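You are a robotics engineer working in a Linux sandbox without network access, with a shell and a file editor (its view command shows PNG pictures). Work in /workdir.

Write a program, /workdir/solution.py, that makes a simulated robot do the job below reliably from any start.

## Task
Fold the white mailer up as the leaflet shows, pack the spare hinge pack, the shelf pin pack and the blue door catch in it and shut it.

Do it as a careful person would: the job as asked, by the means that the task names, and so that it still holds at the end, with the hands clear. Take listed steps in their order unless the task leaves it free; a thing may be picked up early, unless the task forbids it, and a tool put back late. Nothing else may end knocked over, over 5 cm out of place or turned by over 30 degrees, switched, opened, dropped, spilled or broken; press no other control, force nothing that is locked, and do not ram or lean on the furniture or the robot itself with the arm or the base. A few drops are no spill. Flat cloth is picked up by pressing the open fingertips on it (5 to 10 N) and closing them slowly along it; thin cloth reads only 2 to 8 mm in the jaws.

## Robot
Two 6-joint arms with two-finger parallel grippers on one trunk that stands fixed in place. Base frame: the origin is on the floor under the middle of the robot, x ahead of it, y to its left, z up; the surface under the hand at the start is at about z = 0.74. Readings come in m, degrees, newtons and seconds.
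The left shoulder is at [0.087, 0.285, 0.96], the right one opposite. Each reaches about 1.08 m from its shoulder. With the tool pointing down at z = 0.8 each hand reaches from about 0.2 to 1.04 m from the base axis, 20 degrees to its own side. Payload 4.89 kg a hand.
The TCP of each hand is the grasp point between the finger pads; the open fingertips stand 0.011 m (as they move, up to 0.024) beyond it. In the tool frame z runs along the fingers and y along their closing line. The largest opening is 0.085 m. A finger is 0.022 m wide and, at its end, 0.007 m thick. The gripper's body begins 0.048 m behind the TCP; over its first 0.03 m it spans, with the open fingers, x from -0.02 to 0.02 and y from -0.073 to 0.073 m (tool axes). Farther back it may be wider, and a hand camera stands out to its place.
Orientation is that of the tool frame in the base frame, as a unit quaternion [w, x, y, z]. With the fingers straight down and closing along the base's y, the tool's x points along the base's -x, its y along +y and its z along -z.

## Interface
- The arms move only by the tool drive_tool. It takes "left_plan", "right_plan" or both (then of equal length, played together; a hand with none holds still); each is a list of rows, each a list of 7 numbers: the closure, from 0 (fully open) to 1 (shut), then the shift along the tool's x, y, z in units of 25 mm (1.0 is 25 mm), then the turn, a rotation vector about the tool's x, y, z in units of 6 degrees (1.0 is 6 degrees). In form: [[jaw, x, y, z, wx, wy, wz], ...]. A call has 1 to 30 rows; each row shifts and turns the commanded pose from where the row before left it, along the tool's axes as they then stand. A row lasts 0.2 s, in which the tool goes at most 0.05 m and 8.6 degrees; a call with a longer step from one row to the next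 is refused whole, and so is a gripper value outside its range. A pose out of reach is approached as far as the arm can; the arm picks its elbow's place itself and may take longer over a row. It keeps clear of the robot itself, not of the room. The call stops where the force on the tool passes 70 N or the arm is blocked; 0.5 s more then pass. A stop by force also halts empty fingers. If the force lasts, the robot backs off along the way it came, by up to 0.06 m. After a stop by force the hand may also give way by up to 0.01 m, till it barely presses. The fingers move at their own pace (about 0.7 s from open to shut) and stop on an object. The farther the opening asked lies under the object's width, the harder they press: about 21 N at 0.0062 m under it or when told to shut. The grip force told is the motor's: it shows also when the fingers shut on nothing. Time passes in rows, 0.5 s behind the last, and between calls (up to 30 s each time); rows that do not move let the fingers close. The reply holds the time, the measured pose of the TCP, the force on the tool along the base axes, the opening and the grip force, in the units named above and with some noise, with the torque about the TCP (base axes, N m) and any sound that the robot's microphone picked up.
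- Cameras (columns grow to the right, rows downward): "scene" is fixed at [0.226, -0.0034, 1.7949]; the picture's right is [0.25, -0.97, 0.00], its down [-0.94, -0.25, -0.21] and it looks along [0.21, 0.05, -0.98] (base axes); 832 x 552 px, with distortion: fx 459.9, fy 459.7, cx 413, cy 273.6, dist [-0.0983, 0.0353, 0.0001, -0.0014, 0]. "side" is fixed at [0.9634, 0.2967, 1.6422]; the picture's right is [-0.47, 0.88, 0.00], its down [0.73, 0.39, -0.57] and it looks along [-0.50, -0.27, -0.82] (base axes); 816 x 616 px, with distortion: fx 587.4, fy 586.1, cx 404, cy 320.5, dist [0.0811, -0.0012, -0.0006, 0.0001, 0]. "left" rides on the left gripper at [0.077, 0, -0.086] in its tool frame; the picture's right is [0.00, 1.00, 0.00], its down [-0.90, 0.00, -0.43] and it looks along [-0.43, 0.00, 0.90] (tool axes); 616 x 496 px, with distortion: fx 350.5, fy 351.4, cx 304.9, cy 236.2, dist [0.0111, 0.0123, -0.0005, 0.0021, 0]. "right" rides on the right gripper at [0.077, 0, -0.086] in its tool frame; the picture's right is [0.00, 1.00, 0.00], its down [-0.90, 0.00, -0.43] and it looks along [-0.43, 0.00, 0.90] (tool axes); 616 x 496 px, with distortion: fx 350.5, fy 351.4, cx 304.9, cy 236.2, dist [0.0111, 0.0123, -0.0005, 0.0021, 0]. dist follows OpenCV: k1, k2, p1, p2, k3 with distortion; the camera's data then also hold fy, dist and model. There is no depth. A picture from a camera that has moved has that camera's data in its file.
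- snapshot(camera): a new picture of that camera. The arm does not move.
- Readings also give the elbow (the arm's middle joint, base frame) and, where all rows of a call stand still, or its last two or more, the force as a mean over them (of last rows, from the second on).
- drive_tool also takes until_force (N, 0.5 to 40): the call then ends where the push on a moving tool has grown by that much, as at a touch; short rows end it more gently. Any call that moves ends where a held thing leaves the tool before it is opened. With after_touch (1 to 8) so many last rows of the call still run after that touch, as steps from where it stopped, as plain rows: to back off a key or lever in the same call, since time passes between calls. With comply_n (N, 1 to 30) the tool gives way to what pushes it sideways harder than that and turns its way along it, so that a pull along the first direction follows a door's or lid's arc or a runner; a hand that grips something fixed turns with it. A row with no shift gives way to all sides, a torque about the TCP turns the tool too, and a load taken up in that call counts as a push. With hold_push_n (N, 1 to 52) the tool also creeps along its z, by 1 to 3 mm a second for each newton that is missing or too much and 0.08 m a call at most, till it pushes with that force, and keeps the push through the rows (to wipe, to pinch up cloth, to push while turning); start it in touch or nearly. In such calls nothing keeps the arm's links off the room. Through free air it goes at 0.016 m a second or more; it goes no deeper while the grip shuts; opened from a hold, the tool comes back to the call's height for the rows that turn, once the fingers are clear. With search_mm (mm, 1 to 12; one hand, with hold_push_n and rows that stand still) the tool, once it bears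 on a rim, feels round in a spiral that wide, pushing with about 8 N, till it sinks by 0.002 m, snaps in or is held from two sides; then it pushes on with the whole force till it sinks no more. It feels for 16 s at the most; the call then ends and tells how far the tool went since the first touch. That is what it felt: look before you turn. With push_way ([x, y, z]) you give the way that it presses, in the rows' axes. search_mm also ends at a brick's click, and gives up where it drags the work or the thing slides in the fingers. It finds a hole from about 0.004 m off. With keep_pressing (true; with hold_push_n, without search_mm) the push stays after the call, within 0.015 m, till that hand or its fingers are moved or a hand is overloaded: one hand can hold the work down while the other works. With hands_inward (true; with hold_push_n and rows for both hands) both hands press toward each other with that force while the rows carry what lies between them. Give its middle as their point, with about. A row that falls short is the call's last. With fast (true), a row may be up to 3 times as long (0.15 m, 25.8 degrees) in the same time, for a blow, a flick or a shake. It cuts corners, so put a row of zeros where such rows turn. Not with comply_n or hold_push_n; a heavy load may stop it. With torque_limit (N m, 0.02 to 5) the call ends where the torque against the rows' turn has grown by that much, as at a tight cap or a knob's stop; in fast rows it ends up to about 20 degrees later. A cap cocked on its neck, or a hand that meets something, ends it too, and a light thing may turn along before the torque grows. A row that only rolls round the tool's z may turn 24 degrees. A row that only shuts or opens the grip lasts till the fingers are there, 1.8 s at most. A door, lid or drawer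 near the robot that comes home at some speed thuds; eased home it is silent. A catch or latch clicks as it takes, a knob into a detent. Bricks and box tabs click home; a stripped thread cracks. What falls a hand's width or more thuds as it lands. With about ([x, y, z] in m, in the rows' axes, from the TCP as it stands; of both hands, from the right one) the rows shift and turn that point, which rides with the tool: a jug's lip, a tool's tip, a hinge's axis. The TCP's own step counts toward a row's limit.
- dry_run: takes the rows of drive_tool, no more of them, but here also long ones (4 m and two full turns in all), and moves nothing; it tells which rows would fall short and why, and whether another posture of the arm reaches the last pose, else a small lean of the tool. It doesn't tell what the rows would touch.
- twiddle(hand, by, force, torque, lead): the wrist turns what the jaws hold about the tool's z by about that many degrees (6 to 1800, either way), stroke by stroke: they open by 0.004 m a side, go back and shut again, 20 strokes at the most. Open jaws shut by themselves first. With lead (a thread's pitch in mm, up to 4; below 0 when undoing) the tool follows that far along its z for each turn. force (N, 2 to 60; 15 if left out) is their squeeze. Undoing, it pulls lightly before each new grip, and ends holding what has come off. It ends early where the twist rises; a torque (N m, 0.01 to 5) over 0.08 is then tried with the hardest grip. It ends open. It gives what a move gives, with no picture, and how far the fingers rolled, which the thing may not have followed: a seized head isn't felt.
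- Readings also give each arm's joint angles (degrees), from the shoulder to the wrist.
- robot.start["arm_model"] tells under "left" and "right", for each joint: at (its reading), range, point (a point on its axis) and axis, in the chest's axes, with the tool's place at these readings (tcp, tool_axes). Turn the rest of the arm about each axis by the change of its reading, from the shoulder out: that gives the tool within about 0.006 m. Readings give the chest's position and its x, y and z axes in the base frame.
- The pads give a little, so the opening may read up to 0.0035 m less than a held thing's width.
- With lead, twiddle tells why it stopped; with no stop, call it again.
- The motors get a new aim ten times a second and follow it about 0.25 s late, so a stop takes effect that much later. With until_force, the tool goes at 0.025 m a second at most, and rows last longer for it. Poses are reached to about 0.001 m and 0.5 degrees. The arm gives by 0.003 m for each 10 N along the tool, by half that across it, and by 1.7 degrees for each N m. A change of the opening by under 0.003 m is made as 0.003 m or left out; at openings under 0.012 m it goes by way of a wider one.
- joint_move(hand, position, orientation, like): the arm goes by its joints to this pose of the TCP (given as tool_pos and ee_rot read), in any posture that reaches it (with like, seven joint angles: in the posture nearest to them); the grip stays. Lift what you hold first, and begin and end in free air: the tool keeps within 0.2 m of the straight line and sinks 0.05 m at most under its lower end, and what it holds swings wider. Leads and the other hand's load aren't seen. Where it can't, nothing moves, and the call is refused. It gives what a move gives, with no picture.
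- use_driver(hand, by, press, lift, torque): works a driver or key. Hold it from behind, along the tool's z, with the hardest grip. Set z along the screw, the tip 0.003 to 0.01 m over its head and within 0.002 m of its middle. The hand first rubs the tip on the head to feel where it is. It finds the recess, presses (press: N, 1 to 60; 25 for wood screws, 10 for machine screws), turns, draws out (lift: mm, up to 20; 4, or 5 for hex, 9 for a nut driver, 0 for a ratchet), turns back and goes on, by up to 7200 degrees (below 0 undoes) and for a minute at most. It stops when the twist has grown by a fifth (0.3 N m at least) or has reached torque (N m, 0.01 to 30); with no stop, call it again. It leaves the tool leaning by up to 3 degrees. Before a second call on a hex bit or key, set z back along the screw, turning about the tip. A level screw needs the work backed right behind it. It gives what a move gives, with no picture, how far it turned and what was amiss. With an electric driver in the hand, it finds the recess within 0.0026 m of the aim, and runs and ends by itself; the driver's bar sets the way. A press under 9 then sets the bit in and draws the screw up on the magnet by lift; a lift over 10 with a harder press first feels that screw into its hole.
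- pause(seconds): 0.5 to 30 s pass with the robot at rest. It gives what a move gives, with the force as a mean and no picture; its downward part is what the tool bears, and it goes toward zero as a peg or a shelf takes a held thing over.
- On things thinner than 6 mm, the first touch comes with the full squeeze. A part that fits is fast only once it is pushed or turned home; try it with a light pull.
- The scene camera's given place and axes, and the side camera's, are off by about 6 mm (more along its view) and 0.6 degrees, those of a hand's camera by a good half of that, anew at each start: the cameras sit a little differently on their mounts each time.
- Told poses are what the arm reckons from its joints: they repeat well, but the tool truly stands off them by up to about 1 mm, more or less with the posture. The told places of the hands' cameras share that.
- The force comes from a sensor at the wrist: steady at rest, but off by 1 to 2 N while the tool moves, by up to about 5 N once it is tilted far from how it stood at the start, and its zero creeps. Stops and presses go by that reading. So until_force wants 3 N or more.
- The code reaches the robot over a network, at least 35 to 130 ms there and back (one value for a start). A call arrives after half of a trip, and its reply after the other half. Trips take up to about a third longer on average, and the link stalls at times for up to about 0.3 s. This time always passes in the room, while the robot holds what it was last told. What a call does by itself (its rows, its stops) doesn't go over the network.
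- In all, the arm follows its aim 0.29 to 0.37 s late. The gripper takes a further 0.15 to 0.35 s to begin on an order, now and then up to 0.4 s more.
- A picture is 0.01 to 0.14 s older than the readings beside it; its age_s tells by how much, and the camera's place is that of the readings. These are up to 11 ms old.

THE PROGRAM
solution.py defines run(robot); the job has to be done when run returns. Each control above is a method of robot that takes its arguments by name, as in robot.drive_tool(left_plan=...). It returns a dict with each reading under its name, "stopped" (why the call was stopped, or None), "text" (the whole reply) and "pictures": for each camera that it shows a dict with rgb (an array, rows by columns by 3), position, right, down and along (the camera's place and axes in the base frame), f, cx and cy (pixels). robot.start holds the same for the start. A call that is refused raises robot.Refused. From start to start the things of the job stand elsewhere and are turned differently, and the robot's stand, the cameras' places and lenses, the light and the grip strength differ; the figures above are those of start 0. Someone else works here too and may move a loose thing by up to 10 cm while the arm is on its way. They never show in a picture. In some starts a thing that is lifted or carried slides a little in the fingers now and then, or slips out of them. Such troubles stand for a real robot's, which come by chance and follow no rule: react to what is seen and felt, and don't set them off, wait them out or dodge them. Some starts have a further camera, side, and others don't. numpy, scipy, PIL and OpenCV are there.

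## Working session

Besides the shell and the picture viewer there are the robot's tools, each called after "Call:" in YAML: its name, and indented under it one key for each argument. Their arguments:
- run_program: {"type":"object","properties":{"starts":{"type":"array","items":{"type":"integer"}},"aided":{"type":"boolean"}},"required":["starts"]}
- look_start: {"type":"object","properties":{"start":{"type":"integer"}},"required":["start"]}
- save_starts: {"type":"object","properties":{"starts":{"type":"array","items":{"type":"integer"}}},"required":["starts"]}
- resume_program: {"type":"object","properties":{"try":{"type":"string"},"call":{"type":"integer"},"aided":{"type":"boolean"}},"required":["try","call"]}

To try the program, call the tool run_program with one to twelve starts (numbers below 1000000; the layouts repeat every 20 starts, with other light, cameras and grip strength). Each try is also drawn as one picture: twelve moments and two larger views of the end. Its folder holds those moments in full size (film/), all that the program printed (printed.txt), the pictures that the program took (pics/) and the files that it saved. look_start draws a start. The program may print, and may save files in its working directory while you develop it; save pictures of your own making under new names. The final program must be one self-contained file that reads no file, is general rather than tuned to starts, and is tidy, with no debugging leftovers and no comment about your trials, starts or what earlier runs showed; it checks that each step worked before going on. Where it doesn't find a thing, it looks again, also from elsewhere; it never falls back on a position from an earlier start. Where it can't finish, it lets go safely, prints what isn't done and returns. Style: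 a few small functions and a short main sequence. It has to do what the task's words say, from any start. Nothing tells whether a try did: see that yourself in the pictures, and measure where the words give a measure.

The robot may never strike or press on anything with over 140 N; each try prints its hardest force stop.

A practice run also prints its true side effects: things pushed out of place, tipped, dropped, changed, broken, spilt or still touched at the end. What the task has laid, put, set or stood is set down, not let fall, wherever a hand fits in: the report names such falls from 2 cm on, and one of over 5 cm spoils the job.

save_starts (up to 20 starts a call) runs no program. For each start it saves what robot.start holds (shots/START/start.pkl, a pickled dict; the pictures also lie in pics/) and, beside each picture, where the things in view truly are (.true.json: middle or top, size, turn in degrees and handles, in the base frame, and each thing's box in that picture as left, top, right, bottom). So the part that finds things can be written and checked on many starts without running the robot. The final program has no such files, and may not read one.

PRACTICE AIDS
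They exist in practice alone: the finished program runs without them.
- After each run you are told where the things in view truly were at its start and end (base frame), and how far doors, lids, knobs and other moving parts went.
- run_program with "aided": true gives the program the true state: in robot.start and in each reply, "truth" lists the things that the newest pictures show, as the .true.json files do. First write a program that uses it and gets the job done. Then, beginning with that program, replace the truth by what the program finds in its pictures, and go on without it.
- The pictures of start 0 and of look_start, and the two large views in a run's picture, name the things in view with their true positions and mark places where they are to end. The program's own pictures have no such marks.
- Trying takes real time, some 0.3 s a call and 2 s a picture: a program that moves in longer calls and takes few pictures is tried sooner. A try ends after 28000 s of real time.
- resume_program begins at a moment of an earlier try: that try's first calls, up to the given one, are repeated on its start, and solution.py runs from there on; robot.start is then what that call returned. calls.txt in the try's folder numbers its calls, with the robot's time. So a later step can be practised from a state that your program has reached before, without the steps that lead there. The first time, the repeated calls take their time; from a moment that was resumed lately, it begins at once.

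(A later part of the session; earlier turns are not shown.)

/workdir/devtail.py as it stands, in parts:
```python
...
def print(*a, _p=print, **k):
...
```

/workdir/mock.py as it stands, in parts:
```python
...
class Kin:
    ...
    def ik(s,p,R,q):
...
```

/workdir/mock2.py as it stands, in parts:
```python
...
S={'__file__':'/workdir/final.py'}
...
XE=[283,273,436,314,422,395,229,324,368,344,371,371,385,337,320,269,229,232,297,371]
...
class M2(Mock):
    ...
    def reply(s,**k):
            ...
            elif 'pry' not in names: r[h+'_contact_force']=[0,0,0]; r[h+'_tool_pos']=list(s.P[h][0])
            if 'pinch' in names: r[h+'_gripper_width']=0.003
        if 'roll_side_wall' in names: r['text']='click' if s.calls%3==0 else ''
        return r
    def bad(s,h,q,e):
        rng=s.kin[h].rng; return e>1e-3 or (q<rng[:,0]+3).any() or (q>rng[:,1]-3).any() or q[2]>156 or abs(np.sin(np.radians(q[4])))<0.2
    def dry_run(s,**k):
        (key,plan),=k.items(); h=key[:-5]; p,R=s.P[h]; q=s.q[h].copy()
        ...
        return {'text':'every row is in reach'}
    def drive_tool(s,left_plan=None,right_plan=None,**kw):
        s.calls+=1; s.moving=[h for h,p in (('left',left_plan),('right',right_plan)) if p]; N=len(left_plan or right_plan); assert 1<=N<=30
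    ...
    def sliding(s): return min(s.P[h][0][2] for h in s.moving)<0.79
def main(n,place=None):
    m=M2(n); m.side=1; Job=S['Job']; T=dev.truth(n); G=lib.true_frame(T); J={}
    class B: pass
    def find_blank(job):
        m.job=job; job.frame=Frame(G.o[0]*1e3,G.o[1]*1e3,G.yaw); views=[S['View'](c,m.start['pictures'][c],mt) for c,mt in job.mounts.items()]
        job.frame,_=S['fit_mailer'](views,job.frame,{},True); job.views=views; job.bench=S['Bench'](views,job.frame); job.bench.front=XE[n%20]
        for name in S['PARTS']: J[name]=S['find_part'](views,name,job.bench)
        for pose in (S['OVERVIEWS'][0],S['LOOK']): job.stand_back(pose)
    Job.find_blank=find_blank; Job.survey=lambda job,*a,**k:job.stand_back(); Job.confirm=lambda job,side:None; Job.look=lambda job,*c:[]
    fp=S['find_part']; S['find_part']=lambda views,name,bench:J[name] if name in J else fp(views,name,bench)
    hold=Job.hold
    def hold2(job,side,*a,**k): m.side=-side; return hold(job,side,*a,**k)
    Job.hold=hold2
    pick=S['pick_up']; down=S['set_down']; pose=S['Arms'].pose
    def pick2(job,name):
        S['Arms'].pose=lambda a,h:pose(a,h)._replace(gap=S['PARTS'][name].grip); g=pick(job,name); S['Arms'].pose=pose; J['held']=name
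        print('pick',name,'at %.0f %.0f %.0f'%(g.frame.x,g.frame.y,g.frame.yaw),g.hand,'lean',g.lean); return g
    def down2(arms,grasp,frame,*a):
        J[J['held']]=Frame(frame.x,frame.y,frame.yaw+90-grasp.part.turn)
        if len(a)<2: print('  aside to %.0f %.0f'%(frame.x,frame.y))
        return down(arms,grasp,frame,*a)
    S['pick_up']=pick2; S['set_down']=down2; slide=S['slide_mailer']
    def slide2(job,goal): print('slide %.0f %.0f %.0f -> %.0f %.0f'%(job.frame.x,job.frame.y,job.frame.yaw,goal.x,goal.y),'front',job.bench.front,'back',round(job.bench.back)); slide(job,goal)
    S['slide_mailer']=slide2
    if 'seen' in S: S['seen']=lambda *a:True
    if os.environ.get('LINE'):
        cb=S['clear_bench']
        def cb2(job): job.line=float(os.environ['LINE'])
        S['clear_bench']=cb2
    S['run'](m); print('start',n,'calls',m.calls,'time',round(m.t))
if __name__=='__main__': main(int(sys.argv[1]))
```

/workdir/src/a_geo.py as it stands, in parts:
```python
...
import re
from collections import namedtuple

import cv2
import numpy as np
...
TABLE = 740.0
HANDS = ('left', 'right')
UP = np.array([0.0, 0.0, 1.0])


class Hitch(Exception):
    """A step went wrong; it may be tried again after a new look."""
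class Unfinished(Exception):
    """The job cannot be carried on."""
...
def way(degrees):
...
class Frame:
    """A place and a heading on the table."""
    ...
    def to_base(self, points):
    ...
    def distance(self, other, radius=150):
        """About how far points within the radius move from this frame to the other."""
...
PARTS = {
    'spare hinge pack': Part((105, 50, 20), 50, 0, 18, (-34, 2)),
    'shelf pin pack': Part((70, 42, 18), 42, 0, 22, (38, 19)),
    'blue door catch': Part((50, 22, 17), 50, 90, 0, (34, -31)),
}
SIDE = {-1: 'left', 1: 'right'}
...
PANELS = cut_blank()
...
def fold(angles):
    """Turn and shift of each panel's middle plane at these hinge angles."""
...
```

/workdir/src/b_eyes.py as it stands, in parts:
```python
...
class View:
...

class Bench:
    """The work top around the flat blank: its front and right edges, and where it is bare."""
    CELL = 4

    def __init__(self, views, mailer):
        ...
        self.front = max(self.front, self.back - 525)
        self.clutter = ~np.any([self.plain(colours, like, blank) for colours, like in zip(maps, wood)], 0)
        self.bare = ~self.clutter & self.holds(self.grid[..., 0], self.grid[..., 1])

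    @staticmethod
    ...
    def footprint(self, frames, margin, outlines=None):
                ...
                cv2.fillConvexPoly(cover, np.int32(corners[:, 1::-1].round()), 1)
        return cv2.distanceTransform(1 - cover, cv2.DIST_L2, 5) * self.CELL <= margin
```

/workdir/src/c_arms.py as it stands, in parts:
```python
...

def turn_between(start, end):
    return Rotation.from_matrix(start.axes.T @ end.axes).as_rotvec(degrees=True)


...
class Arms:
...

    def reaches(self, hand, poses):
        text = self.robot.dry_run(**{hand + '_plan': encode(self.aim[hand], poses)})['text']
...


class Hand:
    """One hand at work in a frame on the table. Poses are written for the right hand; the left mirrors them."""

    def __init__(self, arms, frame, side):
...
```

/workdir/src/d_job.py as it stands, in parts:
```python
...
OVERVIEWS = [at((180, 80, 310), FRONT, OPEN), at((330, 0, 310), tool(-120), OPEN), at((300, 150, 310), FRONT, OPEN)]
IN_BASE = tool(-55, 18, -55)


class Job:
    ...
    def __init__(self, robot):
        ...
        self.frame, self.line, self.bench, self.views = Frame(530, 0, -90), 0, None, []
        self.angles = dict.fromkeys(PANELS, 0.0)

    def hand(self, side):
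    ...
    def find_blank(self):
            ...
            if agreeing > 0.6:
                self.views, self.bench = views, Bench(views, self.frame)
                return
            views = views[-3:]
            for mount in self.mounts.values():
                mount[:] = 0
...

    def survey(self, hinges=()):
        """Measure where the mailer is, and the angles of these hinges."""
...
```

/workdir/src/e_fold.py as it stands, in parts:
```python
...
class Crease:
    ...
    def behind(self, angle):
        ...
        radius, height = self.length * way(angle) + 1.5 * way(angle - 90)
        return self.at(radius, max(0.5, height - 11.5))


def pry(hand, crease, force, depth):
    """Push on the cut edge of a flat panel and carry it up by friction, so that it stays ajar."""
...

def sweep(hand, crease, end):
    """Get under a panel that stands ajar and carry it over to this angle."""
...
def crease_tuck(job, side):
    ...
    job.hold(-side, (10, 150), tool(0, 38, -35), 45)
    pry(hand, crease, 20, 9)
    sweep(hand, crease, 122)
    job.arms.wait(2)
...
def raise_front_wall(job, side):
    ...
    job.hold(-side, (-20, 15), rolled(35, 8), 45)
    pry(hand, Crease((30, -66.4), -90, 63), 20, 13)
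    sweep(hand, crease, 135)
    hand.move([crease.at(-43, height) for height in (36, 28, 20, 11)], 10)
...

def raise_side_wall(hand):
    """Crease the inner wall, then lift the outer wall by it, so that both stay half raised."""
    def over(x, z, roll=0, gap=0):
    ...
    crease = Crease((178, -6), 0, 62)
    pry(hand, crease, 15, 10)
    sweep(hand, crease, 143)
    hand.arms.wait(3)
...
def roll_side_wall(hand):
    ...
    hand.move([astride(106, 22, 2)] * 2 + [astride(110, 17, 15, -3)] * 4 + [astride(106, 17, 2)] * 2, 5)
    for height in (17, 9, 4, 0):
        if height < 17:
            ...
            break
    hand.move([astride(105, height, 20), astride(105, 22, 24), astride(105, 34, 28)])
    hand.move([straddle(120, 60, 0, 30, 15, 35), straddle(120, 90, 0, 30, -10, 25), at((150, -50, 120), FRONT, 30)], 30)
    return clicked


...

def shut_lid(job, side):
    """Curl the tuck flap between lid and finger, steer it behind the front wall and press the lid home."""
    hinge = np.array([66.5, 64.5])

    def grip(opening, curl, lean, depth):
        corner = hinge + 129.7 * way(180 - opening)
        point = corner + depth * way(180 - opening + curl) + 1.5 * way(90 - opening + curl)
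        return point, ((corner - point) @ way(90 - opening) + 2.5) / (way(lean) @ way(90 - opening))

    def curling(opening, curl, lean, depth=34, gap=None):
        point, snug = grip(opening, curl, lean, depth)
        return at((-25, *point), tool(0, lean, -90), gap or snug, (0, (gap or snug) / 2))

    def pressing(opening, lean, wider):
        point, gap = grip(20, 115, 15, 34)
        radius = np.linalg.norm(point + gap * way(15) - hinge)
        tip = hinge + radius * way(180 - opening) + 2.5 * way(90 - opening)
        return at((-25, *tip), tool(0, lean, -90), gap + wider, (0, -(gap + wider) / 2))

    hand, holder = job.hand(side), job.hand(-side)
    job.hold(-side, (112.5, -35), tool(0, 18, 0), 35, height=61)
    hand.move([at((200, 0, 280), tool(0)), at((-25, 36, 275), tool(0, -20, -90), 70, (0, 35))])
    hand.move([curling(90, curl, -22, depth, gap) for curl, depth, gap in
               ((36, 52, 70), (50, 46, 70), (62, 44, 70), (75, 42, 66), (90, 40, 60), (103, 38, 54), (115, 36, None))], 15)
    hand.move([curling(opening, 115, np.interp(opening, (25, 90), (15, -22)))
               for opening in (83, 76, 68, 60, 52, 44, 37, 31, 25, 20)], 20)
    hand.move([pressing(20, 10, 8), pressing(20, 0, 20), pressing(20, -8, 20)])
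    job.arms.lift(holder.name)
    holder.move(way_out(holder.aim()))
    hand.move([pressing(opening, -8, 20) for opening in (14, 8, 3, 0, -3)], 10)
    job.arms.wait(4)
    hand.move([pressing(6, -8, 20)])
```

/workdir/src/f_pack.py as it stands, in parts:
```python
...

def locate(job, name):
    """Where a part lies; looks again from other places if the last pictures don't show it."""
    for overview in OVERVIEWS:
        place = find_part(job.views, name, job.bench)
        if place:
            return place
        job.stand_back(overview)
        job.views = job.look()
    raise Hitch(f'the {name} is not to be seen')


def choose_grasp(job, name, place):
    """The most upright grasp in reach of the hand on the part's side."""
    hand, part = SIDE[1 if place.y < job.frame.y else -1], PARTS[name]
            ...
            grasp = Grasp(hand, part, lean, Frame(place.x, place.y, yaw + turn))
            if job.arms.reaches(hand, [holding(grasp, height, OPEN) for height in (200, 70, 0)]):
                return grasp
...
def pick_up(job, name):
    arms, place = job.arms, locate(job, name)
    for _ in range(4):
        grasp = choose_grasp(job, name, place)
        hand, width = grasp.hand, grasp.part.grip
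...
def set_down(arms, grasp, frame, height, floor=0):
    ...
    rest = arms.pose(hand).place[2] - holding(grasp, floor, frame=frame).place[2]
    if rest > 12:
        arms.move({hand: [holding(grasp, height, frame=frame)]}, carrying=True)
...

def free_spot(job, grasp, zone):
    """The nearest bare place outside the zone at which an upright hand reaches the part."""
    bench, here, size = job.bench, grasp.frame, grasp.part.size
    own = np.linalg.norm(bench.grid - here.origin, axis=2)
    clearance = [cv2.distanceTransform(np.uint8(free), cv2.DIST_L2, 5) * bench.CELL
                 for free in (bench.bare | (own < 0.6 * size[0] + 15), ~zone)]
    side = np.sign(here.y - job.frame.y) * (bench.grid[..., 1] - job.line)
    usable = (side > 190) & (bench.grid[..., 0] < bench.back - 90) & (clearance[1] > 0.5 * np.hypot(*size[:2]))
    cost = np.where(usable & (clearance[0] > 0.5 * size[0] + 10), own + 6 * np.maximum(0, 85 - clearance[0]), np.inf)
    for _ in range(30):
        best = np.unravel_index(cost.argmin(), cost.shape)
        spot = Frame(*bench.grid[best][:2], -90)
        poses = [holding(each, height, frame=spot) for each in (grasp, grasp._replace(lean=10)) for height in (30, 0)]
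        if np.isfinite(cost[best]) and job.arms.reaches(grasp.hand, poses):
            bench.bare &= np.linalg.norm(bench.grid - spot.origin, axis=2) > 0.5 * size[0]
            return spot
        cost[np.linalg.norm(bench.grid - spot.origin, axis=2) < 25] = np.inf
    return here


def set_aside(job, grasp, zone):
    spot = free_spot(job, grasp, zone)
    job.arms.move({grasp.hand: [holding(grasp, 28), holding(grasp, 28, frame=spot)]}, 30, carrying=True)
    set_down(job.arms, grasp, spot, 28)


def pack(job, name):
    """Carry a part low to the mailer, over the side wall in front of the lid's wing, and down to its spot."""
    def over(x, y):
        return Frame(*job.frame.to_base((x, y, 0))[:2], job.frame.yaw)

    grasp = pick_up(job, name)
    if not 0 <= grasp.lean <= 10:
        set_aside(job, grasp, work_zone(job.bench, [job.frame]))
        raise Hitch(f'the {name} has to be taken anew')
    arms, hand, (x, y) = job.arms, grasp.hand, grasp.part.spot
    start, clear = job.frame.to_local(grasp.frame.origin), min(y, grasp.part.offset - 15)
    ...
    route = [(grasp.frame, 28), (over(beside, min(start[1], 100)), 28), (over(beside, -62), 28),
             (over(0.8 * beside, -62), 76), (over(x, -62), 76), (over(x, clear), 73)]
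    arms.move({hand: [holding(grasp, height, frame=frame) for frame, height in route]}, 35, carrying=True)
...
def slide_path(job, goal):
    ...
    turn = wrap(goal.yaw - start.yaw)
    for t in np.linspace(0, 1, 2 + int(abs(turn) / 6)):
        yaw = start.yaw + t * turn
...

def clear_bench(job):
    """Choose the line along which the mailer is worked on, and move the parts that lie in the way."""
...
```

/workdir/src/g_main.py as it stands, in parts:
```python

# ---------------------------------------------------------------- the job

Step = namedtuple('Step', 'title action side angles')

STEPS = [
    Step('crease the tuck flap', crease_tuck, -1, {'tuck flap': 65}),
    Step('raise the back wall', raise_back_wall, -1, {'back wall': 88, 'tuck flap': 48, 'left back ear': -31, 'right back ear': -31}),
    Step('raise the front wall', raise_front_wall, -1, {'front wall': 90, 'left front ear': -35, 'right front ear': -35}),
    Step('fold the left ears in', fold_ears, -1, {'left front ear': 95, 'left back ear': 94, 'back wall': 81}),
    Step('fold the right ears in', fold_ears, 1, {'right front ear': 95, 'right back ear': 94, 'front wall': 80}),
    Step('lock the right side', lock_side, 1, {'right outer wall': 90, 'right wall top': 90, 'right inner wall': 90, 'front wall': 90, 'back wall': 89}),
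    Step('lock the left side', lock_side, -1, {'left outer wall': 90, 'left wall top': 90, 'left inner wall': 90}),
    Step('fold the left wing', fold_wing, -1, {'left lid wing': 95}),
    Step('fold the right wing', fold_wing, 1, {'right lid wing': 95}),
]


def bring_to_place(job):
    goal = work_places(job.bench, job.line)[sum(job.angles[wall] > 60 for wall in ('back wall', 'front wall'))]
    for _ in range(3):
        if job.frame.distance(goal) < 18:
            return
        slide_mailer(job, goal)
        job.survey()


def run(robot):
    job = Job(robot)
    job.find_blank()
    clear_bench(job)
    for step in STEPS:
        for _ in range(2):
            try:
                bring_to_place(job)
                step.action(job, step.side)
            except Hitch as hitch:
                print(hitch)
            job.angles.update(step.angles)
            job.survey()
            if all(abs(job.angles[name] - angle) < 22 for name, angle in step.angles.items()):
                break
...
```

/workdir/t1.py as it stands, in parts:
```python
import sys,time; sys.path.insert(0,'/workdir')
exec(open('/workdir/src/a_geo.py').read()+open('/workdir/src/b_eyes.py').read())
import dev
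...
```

```bash
cd /workdir && mkdir -p v34 && cp src/* v34/ && python3 - <<'EOF'
def sub(p, *pairs):
    s = open(p).read()
    for a, b in pairs:
        if isinstance(a, tuple):
            i = s.index(a[0]); j = s.index(a[1], i) if a[1] else len(s); s = s[:i] + b + s[j:]
        else:
            assert s.count(a) == 1, (p, a, s.count(a)); s = s.replace(a, b)
    open(p, 'w').write(s)

sub('src/a_geo.py', ("from collections import namedtuple\n", "from collections import namedtuple\nfrom itertools import permutations\n"))

sub('src/b_eyes.py', ("""class Bench:
""", """def lies_in_mailer(views, name, frame):
    \"\"\"Whether a good share of the part shows over the mailer's base.\"\"\"
    spots = frame.to_base(np.mgrid[-98:99:4, -62:63:4, 18:19].reshape(3, -1).T)
    shown = max(np.nansum(sample(np.float32(colour_mask(view, name)), view.project(spots))) for view in views)
    return 16 * shown > 0.25 * np.prod(PARTS[name].size[:2])


class Bench:
"""),
("""        self.bare = ~self.clutter & self.holds(self.grid[..., 0], self.grid[..., 1])
""", ""),
("""        return cv2.distanceTransform(1 - cover, cv2.DIST_L2, 5) * self.CELL <= margin
""", """        return self.clearance(cover > 0) <= margin

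    def under_part(self, name, place, margin):
        corners = np.multiply(((-1, -1), (1, -1), (1, 1), (-1, 1)), PARTS[name].size[:2]) / 2
        return self.footprint([place], margin, [corners])

    def clearance(self, cells):
        \"\"\"Each cell's distance from the nearest of these.\"\"\"
        return cv2.distanceTransform(np.uint8(~cells), cv2.DIST_L2, 5) * self.CELL
"""))

sub('src/c_arms.py', ("""def turn_between(""", """def resting(spot, axes, height):
    \"\"\"Shut fingers with their lowest corner this high over the spot.\"\"\"
    return at(np.add(spot, (height + 11 * abs(axes[2, 0]) + 6.5 * abs(axes[2, 1])) * UP), axes)


def turn_between("""),
(("    def reaches(", "\n\nclass Hand"), """    def reaches(self, paths):
        plans = {hand + '_plan': encode(self.aim[hand], poses) for hand, poses in paths.items()}
        return 'short' not in self.robot.dry_run(**plans)['text']

    def let_go(self):
        \"\"\"End any press, release pinched card, and put a held part down where it is.\"\"\"
        for hand in sorted(self.pressing):
            self.lift(hand)
        for hand in HANDS:
            pose = self.pose(hand)
            if pose.gap > 1.5 and self.reply[hand + '_grasp_force'] > 5:
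                if pose.gap > 30:
                    low = np.append(pose.place[:2], TABLE + 12)
                    self.move({hand: [self.aim[hand]._replace(place=low)]}, 10, until_force=5)
                self.move({hand: [self.aim[hand]._replace(gap=min(OPEN, pose.gap + 14))] * 3})
"""))

sub('src/d_job.py',
("""        self.angles = dict.fromkeys(PANELS, 0.0)
""", """        self.angles, self.places, self.tries = dict.fromkeys(PANELS, 0.0), {}, 0
"""),
("""                self.views, self.bench = views, Bench(views, self.frame)
                return
""", """                self.views, self.bench = views, Bench(views, self.frame)
                self.note_parts()
                return
"""),
(("    def survey(", None), '''    def note_parts(self):
        for name in PARTS:
            self.places[name] = find_part(self.views, name, self.bench) or self.places.get(name)

    def fit(self, frame, angles, hinges):
        frame = fit_mailer(self.views, frame, angles)[0]
        angles = fit_hinges(self.views, frame, angles, [
            name for name in hinges if 'wall top' not in name and angles.get(PANELS[name].parent) != 90])
        frame, agreeing = fit_mailer(self.views, frame, angles)
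        return Fit(evidence(self.views, frame, angles), agreeing, frame, angles)

    def survey(self, expected=()):
        """Measure where the mailer is and how it is folded: as it was, as it is expected, or in between."""
        guesses = [self.angles] + [{**self.angles, **expected}] * bool(expected) if expected else [self.angles]
        hinges = {'back wall', 'front wall', 'lid', 'tuck flap', *expected}
        for pose in (LOOK, *OVERVIEWS, LOOK):
            self.stand_back(pose)
            self.views = self.look()
            fits = [self.fit(self.frame, angles, hinges) for angles in guesses]
            if max(fit.agreeing for fit in fits) < 0.62:
                fits += [self.fit(search_mailer(self.views, self.frame, angles, 144, 40, 9), angles, hinges)
                         for angles in guesses]
            best = max(fits, key=lambda fit: fit.evidence)
            if best.agreeing > 0.42:
                self.frame, self.angles = best.frame, best.angles
                self.note_parts()
                return
        raise Unfinished('the mailer cannot be made out')

    def confirm(self, *cameras):
        """Make sure that the mailer still is where it was seen."""
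        frame, agreeing = fit_mailer(self.look(*cameras), self.frame, self.angles)
        if agreeing < 0.3 or frame.distance(self.frame, 100) > 6:
            raise Hitch('the mailer has moved')

    def hold(self, side, spot, axes, force, height=3):
        """Pin the mailer down at this spot with one hand's shut fingers."""
        hand, spot = self.hand(side), (*spot, height)
        hand.move(way_in(resting(spot, axes, 16)))
        self.confirm(SIDE[-side])
        hand.move([resting(spot, axes, 6), resting(spot, axes, -4)], 11)
        self.arms.press(hand.name, force)

    def attempt(self, action, *details, expected=()):
        """Try an action, then take the hands out and see what came of it."""
        try:
            action(self, *details)
        except Hitch as hitch:
            print('hitch:', hitch)
            self.arms.let_go()
        self.survey(expected)
'''),
("IN_BASE = tool(-55, 18, -55)\n", "IN_BASE = tool(-55, 18, -55)\nFit = namedtuple('Fit', 'evidence agreeing frame angles')\n"),
("guesses = [self.angles] + [{**self.angles, **expected}] * bool(expected) if expected else [self.angles]", "guesses = [{**self.angles, **expected}, self.angles] if expected else [self.angles]"),
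("""            name for name in hinges if 'wall top' not in name and angles.get(PANELS[name].parent) != 90])""", """            name for name in hinges if not ('wall top' in name or 'inner' in name and angles[PANELS[name].parent])])"""))

sub('src/e_fold.py',
("        return self.at(radius, max(0.5, height - 11.5))\n", "        return self.at(radius, max(0.5, height - np.interp(angle, (50, 90), (21, 11.5))))\n"),
(("def pry(", "def sweep("), '''def pry(job, hand, crease, panel, force, depth):
    """Push on the cut edge of a flat panel and carry it up by friction, so that it stays ajar."""
    length, radius = crease.length, crease.length - depth
    if job.angles[panel] > 18:
        hand.move(way_in(crease.at(length + 9, 90)))
        return
    hand.move(way_in(crease.at(length + 9, 10)))
    rest = hand.force()
    hand.move([crease.at(length + 7, 4)] + [crease.at(r, -0.8) for r in (length + 6, length - 4, radius, radius)], 30)
    for _ in range(3):
        missing = force + 3 * job.tries - (hand.force() - rest) @ crease.outward
        if missing < 2:
            break
        radius -= min(6, missing / 2)
        hand.move([crease.at(radius, -0.8)] * 2)
    reached = (hand.tip(crease.edge) - crease.pivot) @ crease.outward
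    arc = [(reached - length, np.interp(angle, (0, 40), (-0.8, 1.5)))
           + (length - np.interp(angle, (30, 90), (reached - radius, 3.5))) * way(angle)
           for angle in (6, 14, 22, 30, 38, 46, 54, 63)]
    hand.move([crease.at(*point) for point in arc], 40)


'''),
("    pry(hand, crease, 20, 9)\n", "    pry(job, hand, crease, 'tuck flap', 28, 11)\n"),
("    pry(hand, Crease((30, -66.4), -90, 63), 20, 13)\n", "    pry(job, hand, Crease((30, -66.4), -90, 63), 'front wall', 27, 16)\n"),
("def raise_side_wall(hand):", "def raise_side_wall(job, hand):"),
("    pry(hand, crease, 15, 10)\n", "    pry(job, hand, crease, f'{hand.name} inner wall', 21, 10)\n"),
("        raise_side_wall(hand)\n", "        raise_side_wall(job, hand)\n"),
(("    for height in (17, 9, 4, 0):", "    hand.move([astride(105, height, 20)"), '''    heard = hand.arms.reply['text']
    for height in (9, 4, 0):
        hand.move([astride(105, height, 2)] * 2, 4)
        if 'click' in heard + hand.arms.reply['text']:
            break
'''),
("    return clicked\n", ""),
(("def shut_lid(", None), '''def shut_lid(job, side):
    """Curl the tuck flap between lid and finger, steer it behind the front wall and press the lid home."""
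    hinge = np.array([66.5, 64.5])

    def curling(opening, curl, depth=34, slack=0):
        lean, normal = np.interp(opening, (9, 25, 90), (5, 15, -22)), way(90 - opening)
        corner = hinge + 129.7 * way(180 - opening)
        point = corner + depth * way(180 - opening + curl) + 1.5 * way(90 - opening + curl)
        gap = min(OPEN, ((corner - point) @ normal + 2.5) / (way(lean) @ normal) + slack)
        return at((-25, *point), tool(0, lean, -90), gap, (0, gap / 2))

    def pressing(opening, lean=-8):
        tip = hinge + 58 * way(180 - opening) + 2.5 * way(90 - opening)
        return at((-25, *tip), tool(0, lean, -90), 80, (0, -40))

    hand, holder, ajar = job.hand(side), job.hand(-side), min(90, 90 - job.angles['lid'])
    if ajar > 25:
        job.hold(-side, (112.5, -35), tool(0, 18, 0), 35, height=61)
        poses = [curling(ajar, *each) for each in
                 ((34, 52, 34), (50, 46, 30), (62, 44, 26), (75, 42, 19), (90, 40, 14), (103, 38, 10), (115, 36))]
        hand.move([at((200, 0, 280), tool(0)), poses[0]._replace(place=poses[0].place + 40 * UP)])
        hand.move(poses, 15)
        hand.move([curling(opening, 115) for opening in (83, 76, 68, 60, 52, 44, 37, 31, 25, 20) if opening < ajar], 20)
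        hand.move([curling(16, 110, 28), curling(12, 104, 21), curling(9, 99, 15), curling(9, 99, 15)], 10)
        hand.move([pressing(8, 0), pressing(7)])
        job.arms.lift(holder.name)
        holder.move(way_out(holder.aim()))
    else:
        hand.move(way_in(pressing(ajar + 15)))
    hand.move([pressing(opening) for opening in (3, 0, -4)], 10)
    job.arms.wait(4)
    hand.move([pressing(8)])
'''))

sub('src/f_pack.py',
(("def locate(", "def choose_grasp("), '''def locate(job, name):
    """Where a part lies; looks again from other places if it has not been seen."""
    for overview in OVERVIEWS:
        if not job.places[name]:
            job.stand_back(overview)
            job.views = job.look()
            job.note_parts()
    if not job.places[name]:
        raise Unfinished(f'the {name} is not to be seen')
    return job.places[name]


'''),
("job.arms.reaches(hand, [holding(grasp, height, OPEN) for height in (200, 70, 0)])", "job.arms.reaches({hand: [holding(grasp, height, OPEN) for height in (200, 70, 0)]})"),
("""    arms, place = job.arms, locate(job, name)
""", """    arms, place = job.arms, locate(job, name)
    job.places[name] = None
"""),
("    if rest > 12:", "    if rest > 25:"),
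(("def free_spot(", "def pack("), '''def free_spot(job, grasp, zone):
    """The nearest bare place outside the zone that an upright hand reaches over bare bench."""
    bench, here, size = job.bench, grasp.frame, grasp.part.size
    x, y = bench.grid[..., 0], bench.grid[..., 1]
    taken = [bench.under_part(name, place, 0) for name, place in job.places.items() if place]
    room, headroom = bench.clearance(np.any([bench.clutter, ~bench.holds(x, y), *taken], 0)), bench.clearance(bench.clutter)
    usable = ((np.sign(here.y - job.frame.y) * (y - job.line) > 150) & (x < bench.back - 70) & (room > size[0] / 2 + 10)
              & (np.linalg.norm(bench.grid[..., :2] - SHOULDERS[grasp.hand], axis=2) > 310))
    cost = np.where(usable, np.hypot(x - here.x, y - here.y) + 6 * np.maximum(0, 85 - room)
                    + 30 * np.maximum(0, np.hypot(*size[:2]) / 2 + 10 - bench.clearance(zone)), np.inf)
    start = np.unravel_index(np.hypot(x - here.x, y - here.y).argmin(), x.shape)
    while np.isfinite(cost.min()):
        best = np.unravel_index(cost.argmin(), cost.shape)
        spot = Frame(x[best], y[best], -90)
        passing = headroom[tuple(np.linspace(start, best, 30).round().astype(int).T)].min()
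        poses = [holding(each, height, frame=spot) for each in (grasp, grasp._replace(lean=10)) for height in (30, 0)]
        if passing >= min(45, headroom[start] - 6) and job.arms.reaches({grasp.hand: poses}):
            return spot
        cost[np.hypot(x - spot.x, y - spot.y) < 25] = np.inf
    return here


def set_aside(job, name, zone, grasp=None):
    grasp = grasp or pick_up(job, name)
    spot = free_spot(job, grasp, zone)
    job.arms.move({grasp.hand: [holding(grasp, 28), holding(grasp, 28, frame=spot)]}, 30, carrying=True)
    if not set_down(job.arms, grasp, spot, 28):
        raise Hitch(f'the {name} does not get down to the bench')
    job.places[name] = Frame(spot.x, spot.y, spot.yaw - grasp.part.turn)


'''),
("""        set_aside(job, grasp, work_zone(job.bench, [job.frame]))
        raise Hitch(f'the {name} has to be taken anew')
""", """        set_aside(job, name, work_zone(job.bench, [job.frame]), grasp)
        return
"""),
("(over(0.8 * beside, -62), 76), (over(x, -62), 76), (over(x, clear), 73)]", "(over(0.8 * beside, -62), 82), (over(x, -62), 82), (over(x, clear), 76)]"),
("for t in np.linspace(0, 1, 2 + int(abs(turn) / 6)):", "for t in np.linspace(0, 1, min(27, 2 + int(start.distance(goal, 200) / 20))):"),
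(("def clear_bench(", None), '''def needed_room(job, line):
    """The next place for the mailer on this line, the room that the work needs, and the parts that lie in it."""
    raised = sum(job.angles[wall] > 60 for wall in ('back wall', 'front wall'))
    places = work_places(job.bench, line)[raised:]
    zone = work_zone(job.bench, [Frame(x, line, -90) for x in np.linspace(places[0].x, max(p.x for p in places), 4)])
    if not raised:
        zone |= job.bench.footprint(slide_path(job, places[0]), 12)
    names = [name for name, place in job.places.items() if place and (zone & job.bench.under_part(name, place, 4)).any()]
    return places[0], zone, names


def choose_line(job):
    """Settle on the line across the bench along which the least is in the way."""
    def trouble(line):
        _, zone, names = needed_room(job, line)
        return 300 * len(names) + abs(line - 20) + 3 * (job.bench.clutter & (job.bench.clearance(zone) < 25)).sum()

    for name in PARTS:
        job.bench.clutter &= ~job.bench.under_part(name, locate(job, name), 35)
    job.line = min(range(-20, 61, 10), key=trouble)


def dragging(hand, spot, height):
    """Shut fingers over a spot on the card, leaning so that the wrist stays in easy reach."""
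    out = spot[:2] - SHOULDERS[hand]
    lean = np.interp(np.linalg.norm(out), (200, 380, 720, 880), (32, 0, 0, -28))
    return resting(spot, tool(180, lean, np.degrees(np.arctan2(out[1], out[0]))), height)


def plan_stroke(job, goal):
    """Two spots on small flat panels, and the frames toward the goal through which the hands can take them."""
    def frames_for(pair):
        for count, frame in enumerate(path):
            left, right = spots = frame.to_base(pair)
            reach = np.linalg.norm(spots[:, :2] - [SHOULDERS[hand] for hand in HANDS], axis=1)
            if left[1] - right[1] < 160 or spots[:, 0].min() < job.bench.front + 25 or abs(reach - 530).max() > 310:
                return path[:count]
        return path

    path = slide_path(job, goal)
    middles = [PANELS[name].outline.mean(0) @ turn[:, :2].T + shift for name, (turn, shift) in fold(job.angles).items()
               if name.endswith(('ear', 'wing', 'inner wall', 'flap'))]
    pairs = [pair for pair in permutations([(x, y, 3) for x, y, z in middles if z < 12], 2) if np.hypot(*np.subtract(*pair)[:2]) > 240]
    pairs.sort(key=lambda pair: (len(frames_for(pair)), np.linalg.norm(np.subtract(*pair))), reverse=True)
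    for share in (1, 0.5):
        for pair in pairs[:6]:
            frames = frames_for(pair)
            frames = frames[:int(share * len(frames) + 0.5)]
            if len(frames) > 1 and job.arms.reaches({hand: [dragging(hand, frame.to_base(spot), 0) for frame in frames]
                                                     for hand, spot in zip(HANDS, pair)}):
                return pair, frames
    return None


def slide_mailer(job, pair, frames):
    """Slide the mailer through the frames with a fingertip of each hand pressed on it."""
    def move(stations, step):
        job.arms.move({hand: [dragging(hand, frame.to_base(spot), height) for frame, height in stations]
                       for hand, spot in zip(HANDS, pair)}, step)

    move([(frames[0], 150), (frames[0], 30)], 45)
    job.confirm()
    move([(frames[0], 6), (frames[0], -5), (frames[0], -5)], 12)
    try:
        move([(frame, -5) for frame in frames + frames[-1:]], 20)
    finally:
        job.frame = frames[-1]
    move([(frames[-1], 20)], 20)


def make_room(job):
    """Move the parts out of the way and slide the mailer to where the next fold can be made."""
    for _ in range(14):
        goal, zone, names = needed_room(job, job.line)
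        if names:
            job.attempt(set_aside, names[0], zone)
            continue
        stroke = job.frame.distance(goal) > 18 and plan_stroke(job, goal)
        if not stroke:
            return
        job.attempt(slide_mailer, *stroke)
'''),
("""    try:
        move([(frame, -5) for frame in frames + frames[-1:]], 20)
    finally:
        job.frame = frames[-1]
""", """    move([(frame, -5) for frame in frames + frames[-1:]], 20)
    job.frame = frames[-1]
"""))
sub('src/a_geo.py', ("HANDS = ('left', 'right')\n", "HANDS = ('left', 'right')\nSHOULDERS = {'left': (87, 285), 'right': (87, -285)}\n"))

open('src/g_main.py', 'w').write('''

# ---------------------------------------------------------------- the job

Fold = namedtuple('Fold', 'action side angles')


def both(panel, angle):
    return {f'{side} {panel}': angle for side in HANDS}


def locked(side):
    return {f'{side} {panel}': 90 for panel in ('outer wall', 'wall top', 'inner wall')}


FOLDS = {
    'crease the tuck flap': Fold(crease_tuck, -1, {'tuck flap': 63}),
    'raise the back wall': Fold(raise_back_wall, -1, {'back wall': 87, 'tuck flap': 48, **both('back ear', -24)}),
    'raise the front wall': Fold(raise_front_wall, -1, {'front wall': 90, **both('front ear', -35)}),
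    'fold the left ears in': Fold(fold_ears, -1, {'left front ear': 95, 'left back ear': 94, 'back wall': 80}),
    'fold the right ears in': Fold(fold_ears, 1, {'right front ear': 95, 'right back ear': 94, 'front wall': 80}),
    'lock the right side': Fold(lock_side, 1, {**locked('right'), 'front wall': 90, 'back wall': 89}),
    'lock the left side': Fold(lock_side, -1, locked('left')),
    'fold the left wing': Fold(fold_wing, -1, {'left lid wing': 95}),
    'fold the right wing': Fold(fold_wing, 1, {'right lid wing': 95}),
}
SHUT = Fold(shut_lid, 1, {'lid': 90, 'tuck flap': 90})


def make_fold(job, action, side, angles):
    """Work at a fold until the cameras show that it stays."""
    for job.tries in range(4):
        if not job.angles['right wall top']:
            make_room(job)
        job.attempt(action, side, expected=angles)
        if all(job.angles[name] > angle - (6 if name == 'lid' else 13) for name, angle in angles.items() if angle > 50):
            return
    raise Unfinished('the fold does not stay')


def pack_part(job, name):
    for _ in range(6):
        job.attempt(pack, name)
        if lies_in_mailer(job.views, name, job.frame):
            return
    raise Unfinished(f'the {name} does not get into the mailer')


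def run(robot):
    job = Job(robot)
    steps = [('find the mailer', Job.find_blank, ()), ('find the parts', choose_line, ()),
             *((title, make_fold, step) for title, step in FOLDS.items()),
             *((f'pack the {name}', pack_part, (name,)) for name in PARTS),
             ('shut the lid', make_fold, SHUT)]
    try:
        while steps:
            _, action, details = steps[0]
            action(job, *details)
            steps.pop(0)
        print('The mailer is folded, packed and shut.')
    except (Unfinished, Hitch, robot.Refused) as reason:
        print(f'Stopped: {reason}. Not done: {", ".join(title for title, _, _ in steps)}.')
        with suppress(Hitch, robot.Refused):
            job.arms.let_go()
            job.stand_back()
''')
sub('src/a_geo.py', ("from itertools", "from contextlib import suppress\nfrom itertools"))
EOF
./build; sed -n 70,200p mock2.py; cat smoke.py
```

```text
1264 solution.py
        m.job=job; job.frame=Frame(G.o[0]*1e3,G.o[1]*1e3,G.yaw); views=[S['View'](c,m.start['pictures'][c],mt) for c,mt in job.mounts.items()]
        job.frame,_=S['fit_mailer'](views,job.frame,{},True); job.views=views; job.bench=S['Bench'](views,job.frame); job.bench.front=XE[n%20]
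        for name in S['PARTS']: J[name]=S['find_part'](views,name,job.bench)
        for pose in (S['OVERVIEWS'][0],S['LOOK']): job.stand_back(pose)
    Job.find_blank=find_blank; Job.survey=lambda job,*a,**k:job.stand_back(); Job.confirm=lambda job,side:None; Job.look=lambda job,*c:[]
    fp=S['find_part']; S['find_part']=lambda views,name,bench:J[name] if name in J else fp(views,name,bench)
    hold=Job.hold
    def hold2(job,side,*a,**k): m.side=-side; return hold(job,side,*a,**k)
    Job.hold=hold2
    pick=S['pick_up']; down=S['set_down']; pose=S['Arms'].pose
    def pick2(job,name):
        S['Arms'].pose=lambda a,h:pose(a,h)._replace(gap=S['PARTS'][name].grip); g=pick(job,name); S['Arms'].pose=pose; J['held']=name
        print('pick',name,'at %.0f %.0f %.0f'%(g.frame.x,g.frame.y,g.frame.yaw),g.hand,'lean',g.lean); return g
    def down2(arms,grasp,frame,*a):
        J[J['held']]=Frame(frame.x,frame.y,frame.yaw+90-grasp.part.turn)
        if len(a)<2: print('  aside to %.0f %.0f'%(frame.x,frame.y))
        return down(arms,grasp,frame,*a)
    S['pick_up']=pick2; S['set_down']=down2; slide=S['slide_mailer']
    def slide2(job,goal): print('slide %.0f %.0f %.0f -> %.0f %.0f'%(job.frame.x,job.frame.y,job.frame.yaw,goal.x,goal.y),'front',job.bench.front,'back',round(job.bench.back)); slide(job,goal)
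    S['slide_mailer']=slide2
    if 'seen' in S: S['seen']=lambda *a:True
    if os.environ.get('LINE'):
        cb=S['clear_bench']
        def cb2(job): job.line=float(os.environ['LINE'])
        S['clear_bench']=cb2
    S['run'](m); print('start',n,'calls',m.calls,'time',round(m.t))
if __name__=='__main__': main(int(sys.argv[1]))
import sys,os,runpy; sys.path.insert(0,'/workdir'); os.environ['MOCK']='1'
import numpy as np, mock2, dev
class M(mock2.M2):
    def stack(s): return [f for f in mock2.traceback.extract_stack() if f.filename.endswith('solution.py')]
    def gaps2(s,n): return []
os.makedirs('/tmp/mock',exist_ok=True); os.chdir('/tmp/mock'); os.system('rm -f log.txt *.pkl')
m=M(int(sys.argv[1])); runpy.run_path('/workdir/solution.py')['run'](m)
```

```bash
cd /workdir && cat > ed.py <<'EOF'
def sub(p, *pairs):
    s = open(p).read()
    for a, b in pairs:
        if isinstance(a, tuple):
            i = s.index(a[0]); j = s.index(a[1], i) if a[1] else len(s); s = s[:i] + b + s[j:]
        else:
            assert s.count(a) == 1, (p, a, s.count(a)); s = s.replace(a, b)
    open(p, 'w').write(s)
EOF
python3 - <<'EOF'
from ed import sub
sub('src/b_eyes.py', ("""        self.clutter = ~np.any([self.plain(colours, like, blank) for colours, like in zip(maps, wood)], 0)
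""", """        bare = np.any([self.plain(colours, like, blank) for colours, like in zip(maps, wood)], 0)
        self.clutter = cv2.morphologyEx(np.uint8(~bare), cv2.MORPH_OPEN, np.ones((5, 5))) > 0
"""))
sub('src/f_pack.py', ("""        return 300 * len(names) + abs(line - 20) + 3 * (job.bench.clutter & (job.bench.clearance(zone) < 25)).sum()
""", """        beside = (job.bench.clearance(zone) < 30) & (abs(job.bench.ys - line) > 260)
        return 300 * len(names) + abs(line - 20) + (job.bench.clutter & beside).sum()
"""), ("locate(job, name), 35)", "locate(job, name), 24)"))
sub('mock2.py', (("    def dry_run(", "    def drive_tool("), '''    Refused=KeyError
    def dry_run(s,**k):
        s.dry=getattr(s,'dry',0)+1
        for key,plan in k.items():
            h=key[:-5]; p,R=s.P[h]; q=s.q[h].copy()
            for r in np.array(plan):
                for t in range(8):
                    p=p+R@(Rot.from_rotvec(np.radians(r[4:]*6*t/8)).as_matrix().T@r[1:4])*0.025/8; R=R@Rot.from_rotvec(np.radians(r[4:]*6/8)).as_matrix(); q,e=s.kin[h].ik(p,R,q)
                    if s.bad(h,q,e): return {'text':'would fall short'}
        return {'text':'every row is in reach'}
'''), (("def main(", None), '''def main(n,place=None):
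    m=M2(n); m.side=1; Job=S['Job']; T=dev.truth(n); G=lib.true_frame(T); J={}
    def find_blank(job):
        m.job=job; job.frame=Frame(G.o[0]*1e3,G.o[1]*1e3,G.yaw); views=[S['View'](c,m.start['pictures'][c],mt) for c,mt in job.mounts.items()]
        job.frame,_=S['fit_mailer'](views,job.frame,{},True); job.views=views; job.bench=S['Bench'](views,job.frame); job.bench.front=XE[n%20]
        b=job.bench; dy=b.grid[...,1]-b.right; dx=b.grid[...,0]-b.front
        b.clutter=((dy>940)&(dx<390))|(dx>505)|(dx<0)|(dy<0)
        for name in S['PARTS']:
            t=T.get(name); J[name]=Frame(t['centre'][0]*1e3,t['centre'][1]*1e3,t['yaw']) if t else Frame(b.front+250,b.right+150,0)
        job.places=dict(J)
        for pose in (S['OVERVIEWS'][0],S['LOOK']): job.stand_back(pose)
    def survey(job,expected=()):
        job.stand_back(); job.angles.update(expected); job.places={k:J[k] for k in S['PARTS']}
        if os.environ.get('UNTIL') and job.angles[os.environ['UNTIL']]>50: print('start',n,'line',job.line,'dry',m.dry,'time',round(m.t)); sys.exit()
    Job.find_blank=find_blank; Job.survey=survey; Job.confirm=lambda job,*c:None; Job.look=lambda job,*c:[]
    S['find_part']=lambda views,name,bench:J[name]
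    hold=Job.hold
    def hold2(job,side,*a,**k): m.side=-side; return hold(job,side,*a,**k)
    Job.hold=hold2
    pick=S['pick_up']; down=S['set_down']; pose=S['Arms'].pose
    def pick2(job,name):
        S['Arms'].pose=lambda a,h:pose(a,h)._replace(gap=S['PARTS'][name].grip); g=pick(job,name); S['Arms'].pose=pose; J['held']=name
        print('pick',name[:5],'%.0f %.0f %.0f'%(g.frame.x,g.frame.y,g.frame.yaw),'lean',g.lean,end='; '); return g
    def down2(arms,grasp,frame,*a):
        J[J['held']]=Frame(frame.x,frame.y,frame.yaw-grasp.part.turn+90*(grasp.part.turn==0 or 1)); J['in']=len(a)>1
        if len(a)<2: print('aside to %.0f %.0f'%(frame.x,frame.y),end='; ')
        return down(arms,grasp,frame,*a)
    S['pick_up']=pick2; S['set_down']=down2; slide=S['slide_mailer']
    def slide2(job,pair,frames): g=frames[-1]; print('slide %.0f %.0f %.0f > %.0f %.0f %.0f'%(job.frame.x,job.frame.y,job.frame.yaw,g.x,g.y,g.yaw),np.round(pair)[:,:2].astype(int).tolist(),end='; '); slide(job,pair,frames)
    S['slide_mailer']=slide2; S['lies_in_mailer']=lambda *a:J['in']
    if os.environ.get('LINE'):
        def cl(job): job.line=float(os.environ['LINE'])
        S['choose_line']=cl
    S['run'](m); print('start',n,'calls',m.calls,'time',round(m.t))
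if __name__=='__main__': main(int(sys.argv[1]))
'''), ("if 'pinch' in names: r[h+'_gripper_width']=0.003", "if 'pinch' in names: r[h+'_gripper_width']=0.003\n            r[h+'_grasp_force']=0"))
EOF
grep -n "frame.yaw\|turn" src/f_pack.py | head -20; ./build; export OMP_NUM_THREADS=1; time (seq 0 19 | FAST=1 UNTIL='front wall' xargs -P2 -I{} sh -c 'python3 mock2.py {} > /tmp/m{}.txt 2>&1'); for i in $(seq 0 19); do cat /tmp/m$i.txt; done | cut -c1-700
```

```text
13:    return Pose(frame.to_base(pose.place), frame.axes @ pose.axes, gap or part.grip - 7)
25:    return job.places[name]
31:    yaw = wrap(place.yaw + part.turn + 180, 180) - 90
33:        for turn in (0, 180 if yaw < -90 else -180)[:1 + (abs(yaw + 90) > 60)]:
34:            grasp = Grasp(hand, part, lean, Frame(place.x, place.y, yaw + turn))
36:                return grasp
53:    grasp = grasp._replace(frame=Frame(place.x, place.y, grasp.frame.yaw + wrap(place.yaw - expected.yaw, 180)))
61:    return grasp
71:        return False
74:    return True
94:            return spot
96:    return here
105:    job.places[name] = Frame(spot.x, spot.y, spot.yaw - grasp.part.turn)
111:        return Frame(*job.frame.to_base((x, y, 0))[:2], job.frame.yaw)
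116:        return
135:    return [Frame(x, y, -90) for x in (first, second, min(second, max(570, bench.front + 120)))]
139:    """Frames from the mailer's to the goal, turning about the blank's middle and keeping off the leaflet."""
141:    corners = np.vstack([PANELS[name].outline @ turn[:, :2].T + shift for name, (turn, shift) in fold(job.angles).items()])
142:    turn = wrap(goal.yaw - start.yaw)
144:        yaw = start.yaw + t * turn
1266 solution.py
pick blue  368 -217 -152 lean 10; aside to 397 -276; slide 435 69 -96 > 421 40 -90 [[-209, 0], [209, 0]]; slide 421 40 -90 > 520 40 -90 [[-209, 0], [209, 0]]; NEAR pry:747<raise_front_wall:826<attempt:701<make_fold:1236 | hands=2@1cam
start 0 line 40 dry 4 time 153
slide 455 94 -64 > 423 30 -90 [[-209, 0], [209, 0]]; slide 423 30 -90 > 520 30 -90 [[-209, 0], [209, 0]]; NEAR pry:747<raise_front_wall:826<attempt:701<make_fold:1236 | hands=2@1cam
start 1 line 30 dry 2 time 135
pick spare 579 252 -33 lean 10; aside to 777 296; slide 585 -131 -62 > 501 20 -90 [[-209, 0], [209, 0]]; slide 501 20 -90 > 626 20 -90 [[-209, 0], [209, 0]]; NEAR pry:747<raise_front_wall:826<attempt:701<make_fold:1236 | hands=2@1cam
start 2 line 20 dry 4 time 156
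pick spare 585 320 -55 lean 10; aside to 614 344; slide 528 -86 4 > 450 20 -90 [[-124, 178], [138, -101]]; slide 450 20 -90 > 520 20 -90 [[-209, 0], [209, 0]]; NEAR pry:747<raise_front_wall:826<attempt:701<make_fold:1236 | hands=2@1cam
start 3 line 20 dry 4 time 155
slide 573 -9 -102 > 487 20 -90 [[-209, 0], [209, 0]]; slide 487 20 -90 > 612 20 -90 [[-209, 0], [209, 0]]; NEAR pry:747<raise_front_wall:826<attempt:701<make_fold:1236 | hands=2@1cam
start 4 line 20 dry 2 time 135
slide 544 -28 -110 > 460 -10 -90 [[-209, 0], [209, 0]]; slide 460 -10 -90 > 585 -10 -90 [[-209, 0], [209, 0]]; NEAR pry:747<raise_front_wall:826<attempt:701<make_fold:1236 | hands=2@1cam
start 5 line -10 dry 2 time 136
pick blue  521 -262 -160 lean 10; aside to 609 -297; slide 339 -37 -95 > 377 -10 -90 [[-209, 0], [209, 0]]; slide 377 -10 -90 > 515 -10 -90 [[-209, 0], [209, 0]]; NEAR pry:747<raise_front_wall:826<attempt:701<make_fold:1236 | hands=2@1cam
start 6 line -10 dry 4 time 154
pick blue  572 -105 -26 lean 10; aside to 671 -203; slide 510 160 -122 > 450 30 -90 [[-209, 0], [209, 0]]; slide 450 30 -90 > 520 30 -90 [[-209, 0], [209, 0]]; NEAR pry:747<raise_front_wall:826<attempt:701<make_fold:1236 | hands=2@1cam
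start 7 line 30 dry 4 time 152
pick shelf 472 -231 -103 lean 10; aside to 473 -308; slide 552 63 -82 > 450 20 -90 [[-209, 0], [209, 0]]; slide 450 20 -90 > 558 20 -90 [[-209, 0], [209, 0]]; NEAR pry:747<raise_front_wall:826<attempt:701<make_fold:1236 | hands=2@1cam
start 8 line 20 dry 4 time 152
pick shelf 521 -80 -141 lean 10; aside to 522 -269; pick blue  661 -134 -151 lean 10; aside to 694 -165; slide 622 204 104 > 527 202 187 [[138, -101], [-124, 178]]; slide 527 202 187 > 450 60 270 [[-209, 0], [124, 178]]; slide 450 60 270 > 534 60 270 [[-209, 0], [209, 0]]; NEAR pry:747<raise_front_wall:826<attempt:701<make_fold:1236 | hands=2@1cam
start 9 line 60 dry 7 time 193
pick shelf 525 -249 -19 lean 10; aside to 526 -306; pick blue  622 -213 -179 lean 10; aside to 646 -270; slide 566 81 -110 > 450 20 -90 [[-209, 0], [209, 0]]; slide 450 20 -90 > 561 20 -90 [[-209, 0], [209, 0]]; NEAR pry:747<raise_front_wall:826<attempt:701<make_fold:1236 | hands=2@1cam
start 10 line 20 dry 6 time 173
slide 505 -35 -108 > 450 -20 -90 [[-209, 0], [209, 0]]; slide 450 -20 -90 > 561 -20 -90 [[-209, 0], [209, 0]]; NEAR pry:747<raise_front_wall:826<attempt:701<make_fold:1236 | hands=2@1cam
start 11 line -20 dry 2 time 136
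slide 579 44 -60 > 450 20 -90 [[-209, 0], [209, 0]]; slide 450 20 -90 > 575 20 -90 [[-209, 0], [209, 0]]; NEAR pry:747<raise_front_wall:826<attempt:701<make_fold:1236 | hands=2@1cam
start 12 line 20 dry 2 time 137
slide 463 -33 -77 > 450 -10 -90 [[-209, 0], [209, 0]]; slide 450 -10 -90 > 527 -10 -90 [[-209, 0], [209, 0]]; NEAR pry:747<raise_front_wall:826<attempt:701<make_fold:1236 | hands=2@1cam
start 13 line -10 dry 2 time 134
pick spare 742 200 -68 lean 10; aside to 740 232; slide 483 -84 -55 > 450 20 -90 [[-209, 0], [209, 0]]; slide 450 20 -90 > 520 20 -90 [[-209, 0], [209, 0]]; NEAR pry:747<raise_front_wall:826<attempt:701<make_fold:1236 | hands=2@1cam
start 14 line 20 dry 4 time 153
pick spare 397 307 -146 lean 10; aside to 424 326; slide 390 -112 -86 > 428 -20 -90 [[-209, 0], [209, 0]]; slide 428 -20 -90 > 520 -20 -90 [[-209, 0], [209, 0]]; NEAR pry:747<raise_front_wall:826<attempt:701<make_fold:1236 | hands=2@1cam
start 15 line -20 dry 5 time 151
pick blue  303 -221 -132 lean 10; aside to 398 -267; slide 368 85 -67 > 370 50 -90 [[-124, 178], [138, -101]]; slide 370 50 -90 > 508 50 -90 [[-209, 0], [209, 0]]; NEAR pry:747<raise_front_wall:826<attempt:701<make_fold:1236 | hands=2@1cam
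start 16 line 50 dry 4 time 154
slide 400 6 -105 > 379 20 -90 [[-209, 0], [209, 0]]; slide 379 20 -90 > 517 20 -90 [[-209, 0], [209, 0]]; NEAR pry:747<raise_front_wall:826<attempt:701<make_fold:1236 | hands=2@1cam
start 17 line 20 dry 2 time 135
pick spare 617 261 -86 lean 10; aside to 674 325; slide 422 1 -69 > 430 50 -90 [[-209, 0], [209, 0]]; slide 430 50 -90 > 520 50 -90 [[-209, 0], [209, 0]]; NEAR pry:747<raise_front_wall:826<attempt:701<make_fold:1236 | hands=2@1cam
start 18 line 50 dry 4 time 152
pick blue  435 -214 -51 lean 10; aside to 459 -297; slide 553 93 -107 > 450 20 -90 [[-209, 0], [209, 0]]; slide 450 20 -90 > 561 20 -90 [[-209, 0], [209, 0]]; NEAR pry:747<raise_front_wall:826<attempt:701<make_fold:1236 | hands=2@1cam
start 19 line 20 dry 4 time 152
real	0m34.199s
user	1m1.979s
sys	0m1.433s
```

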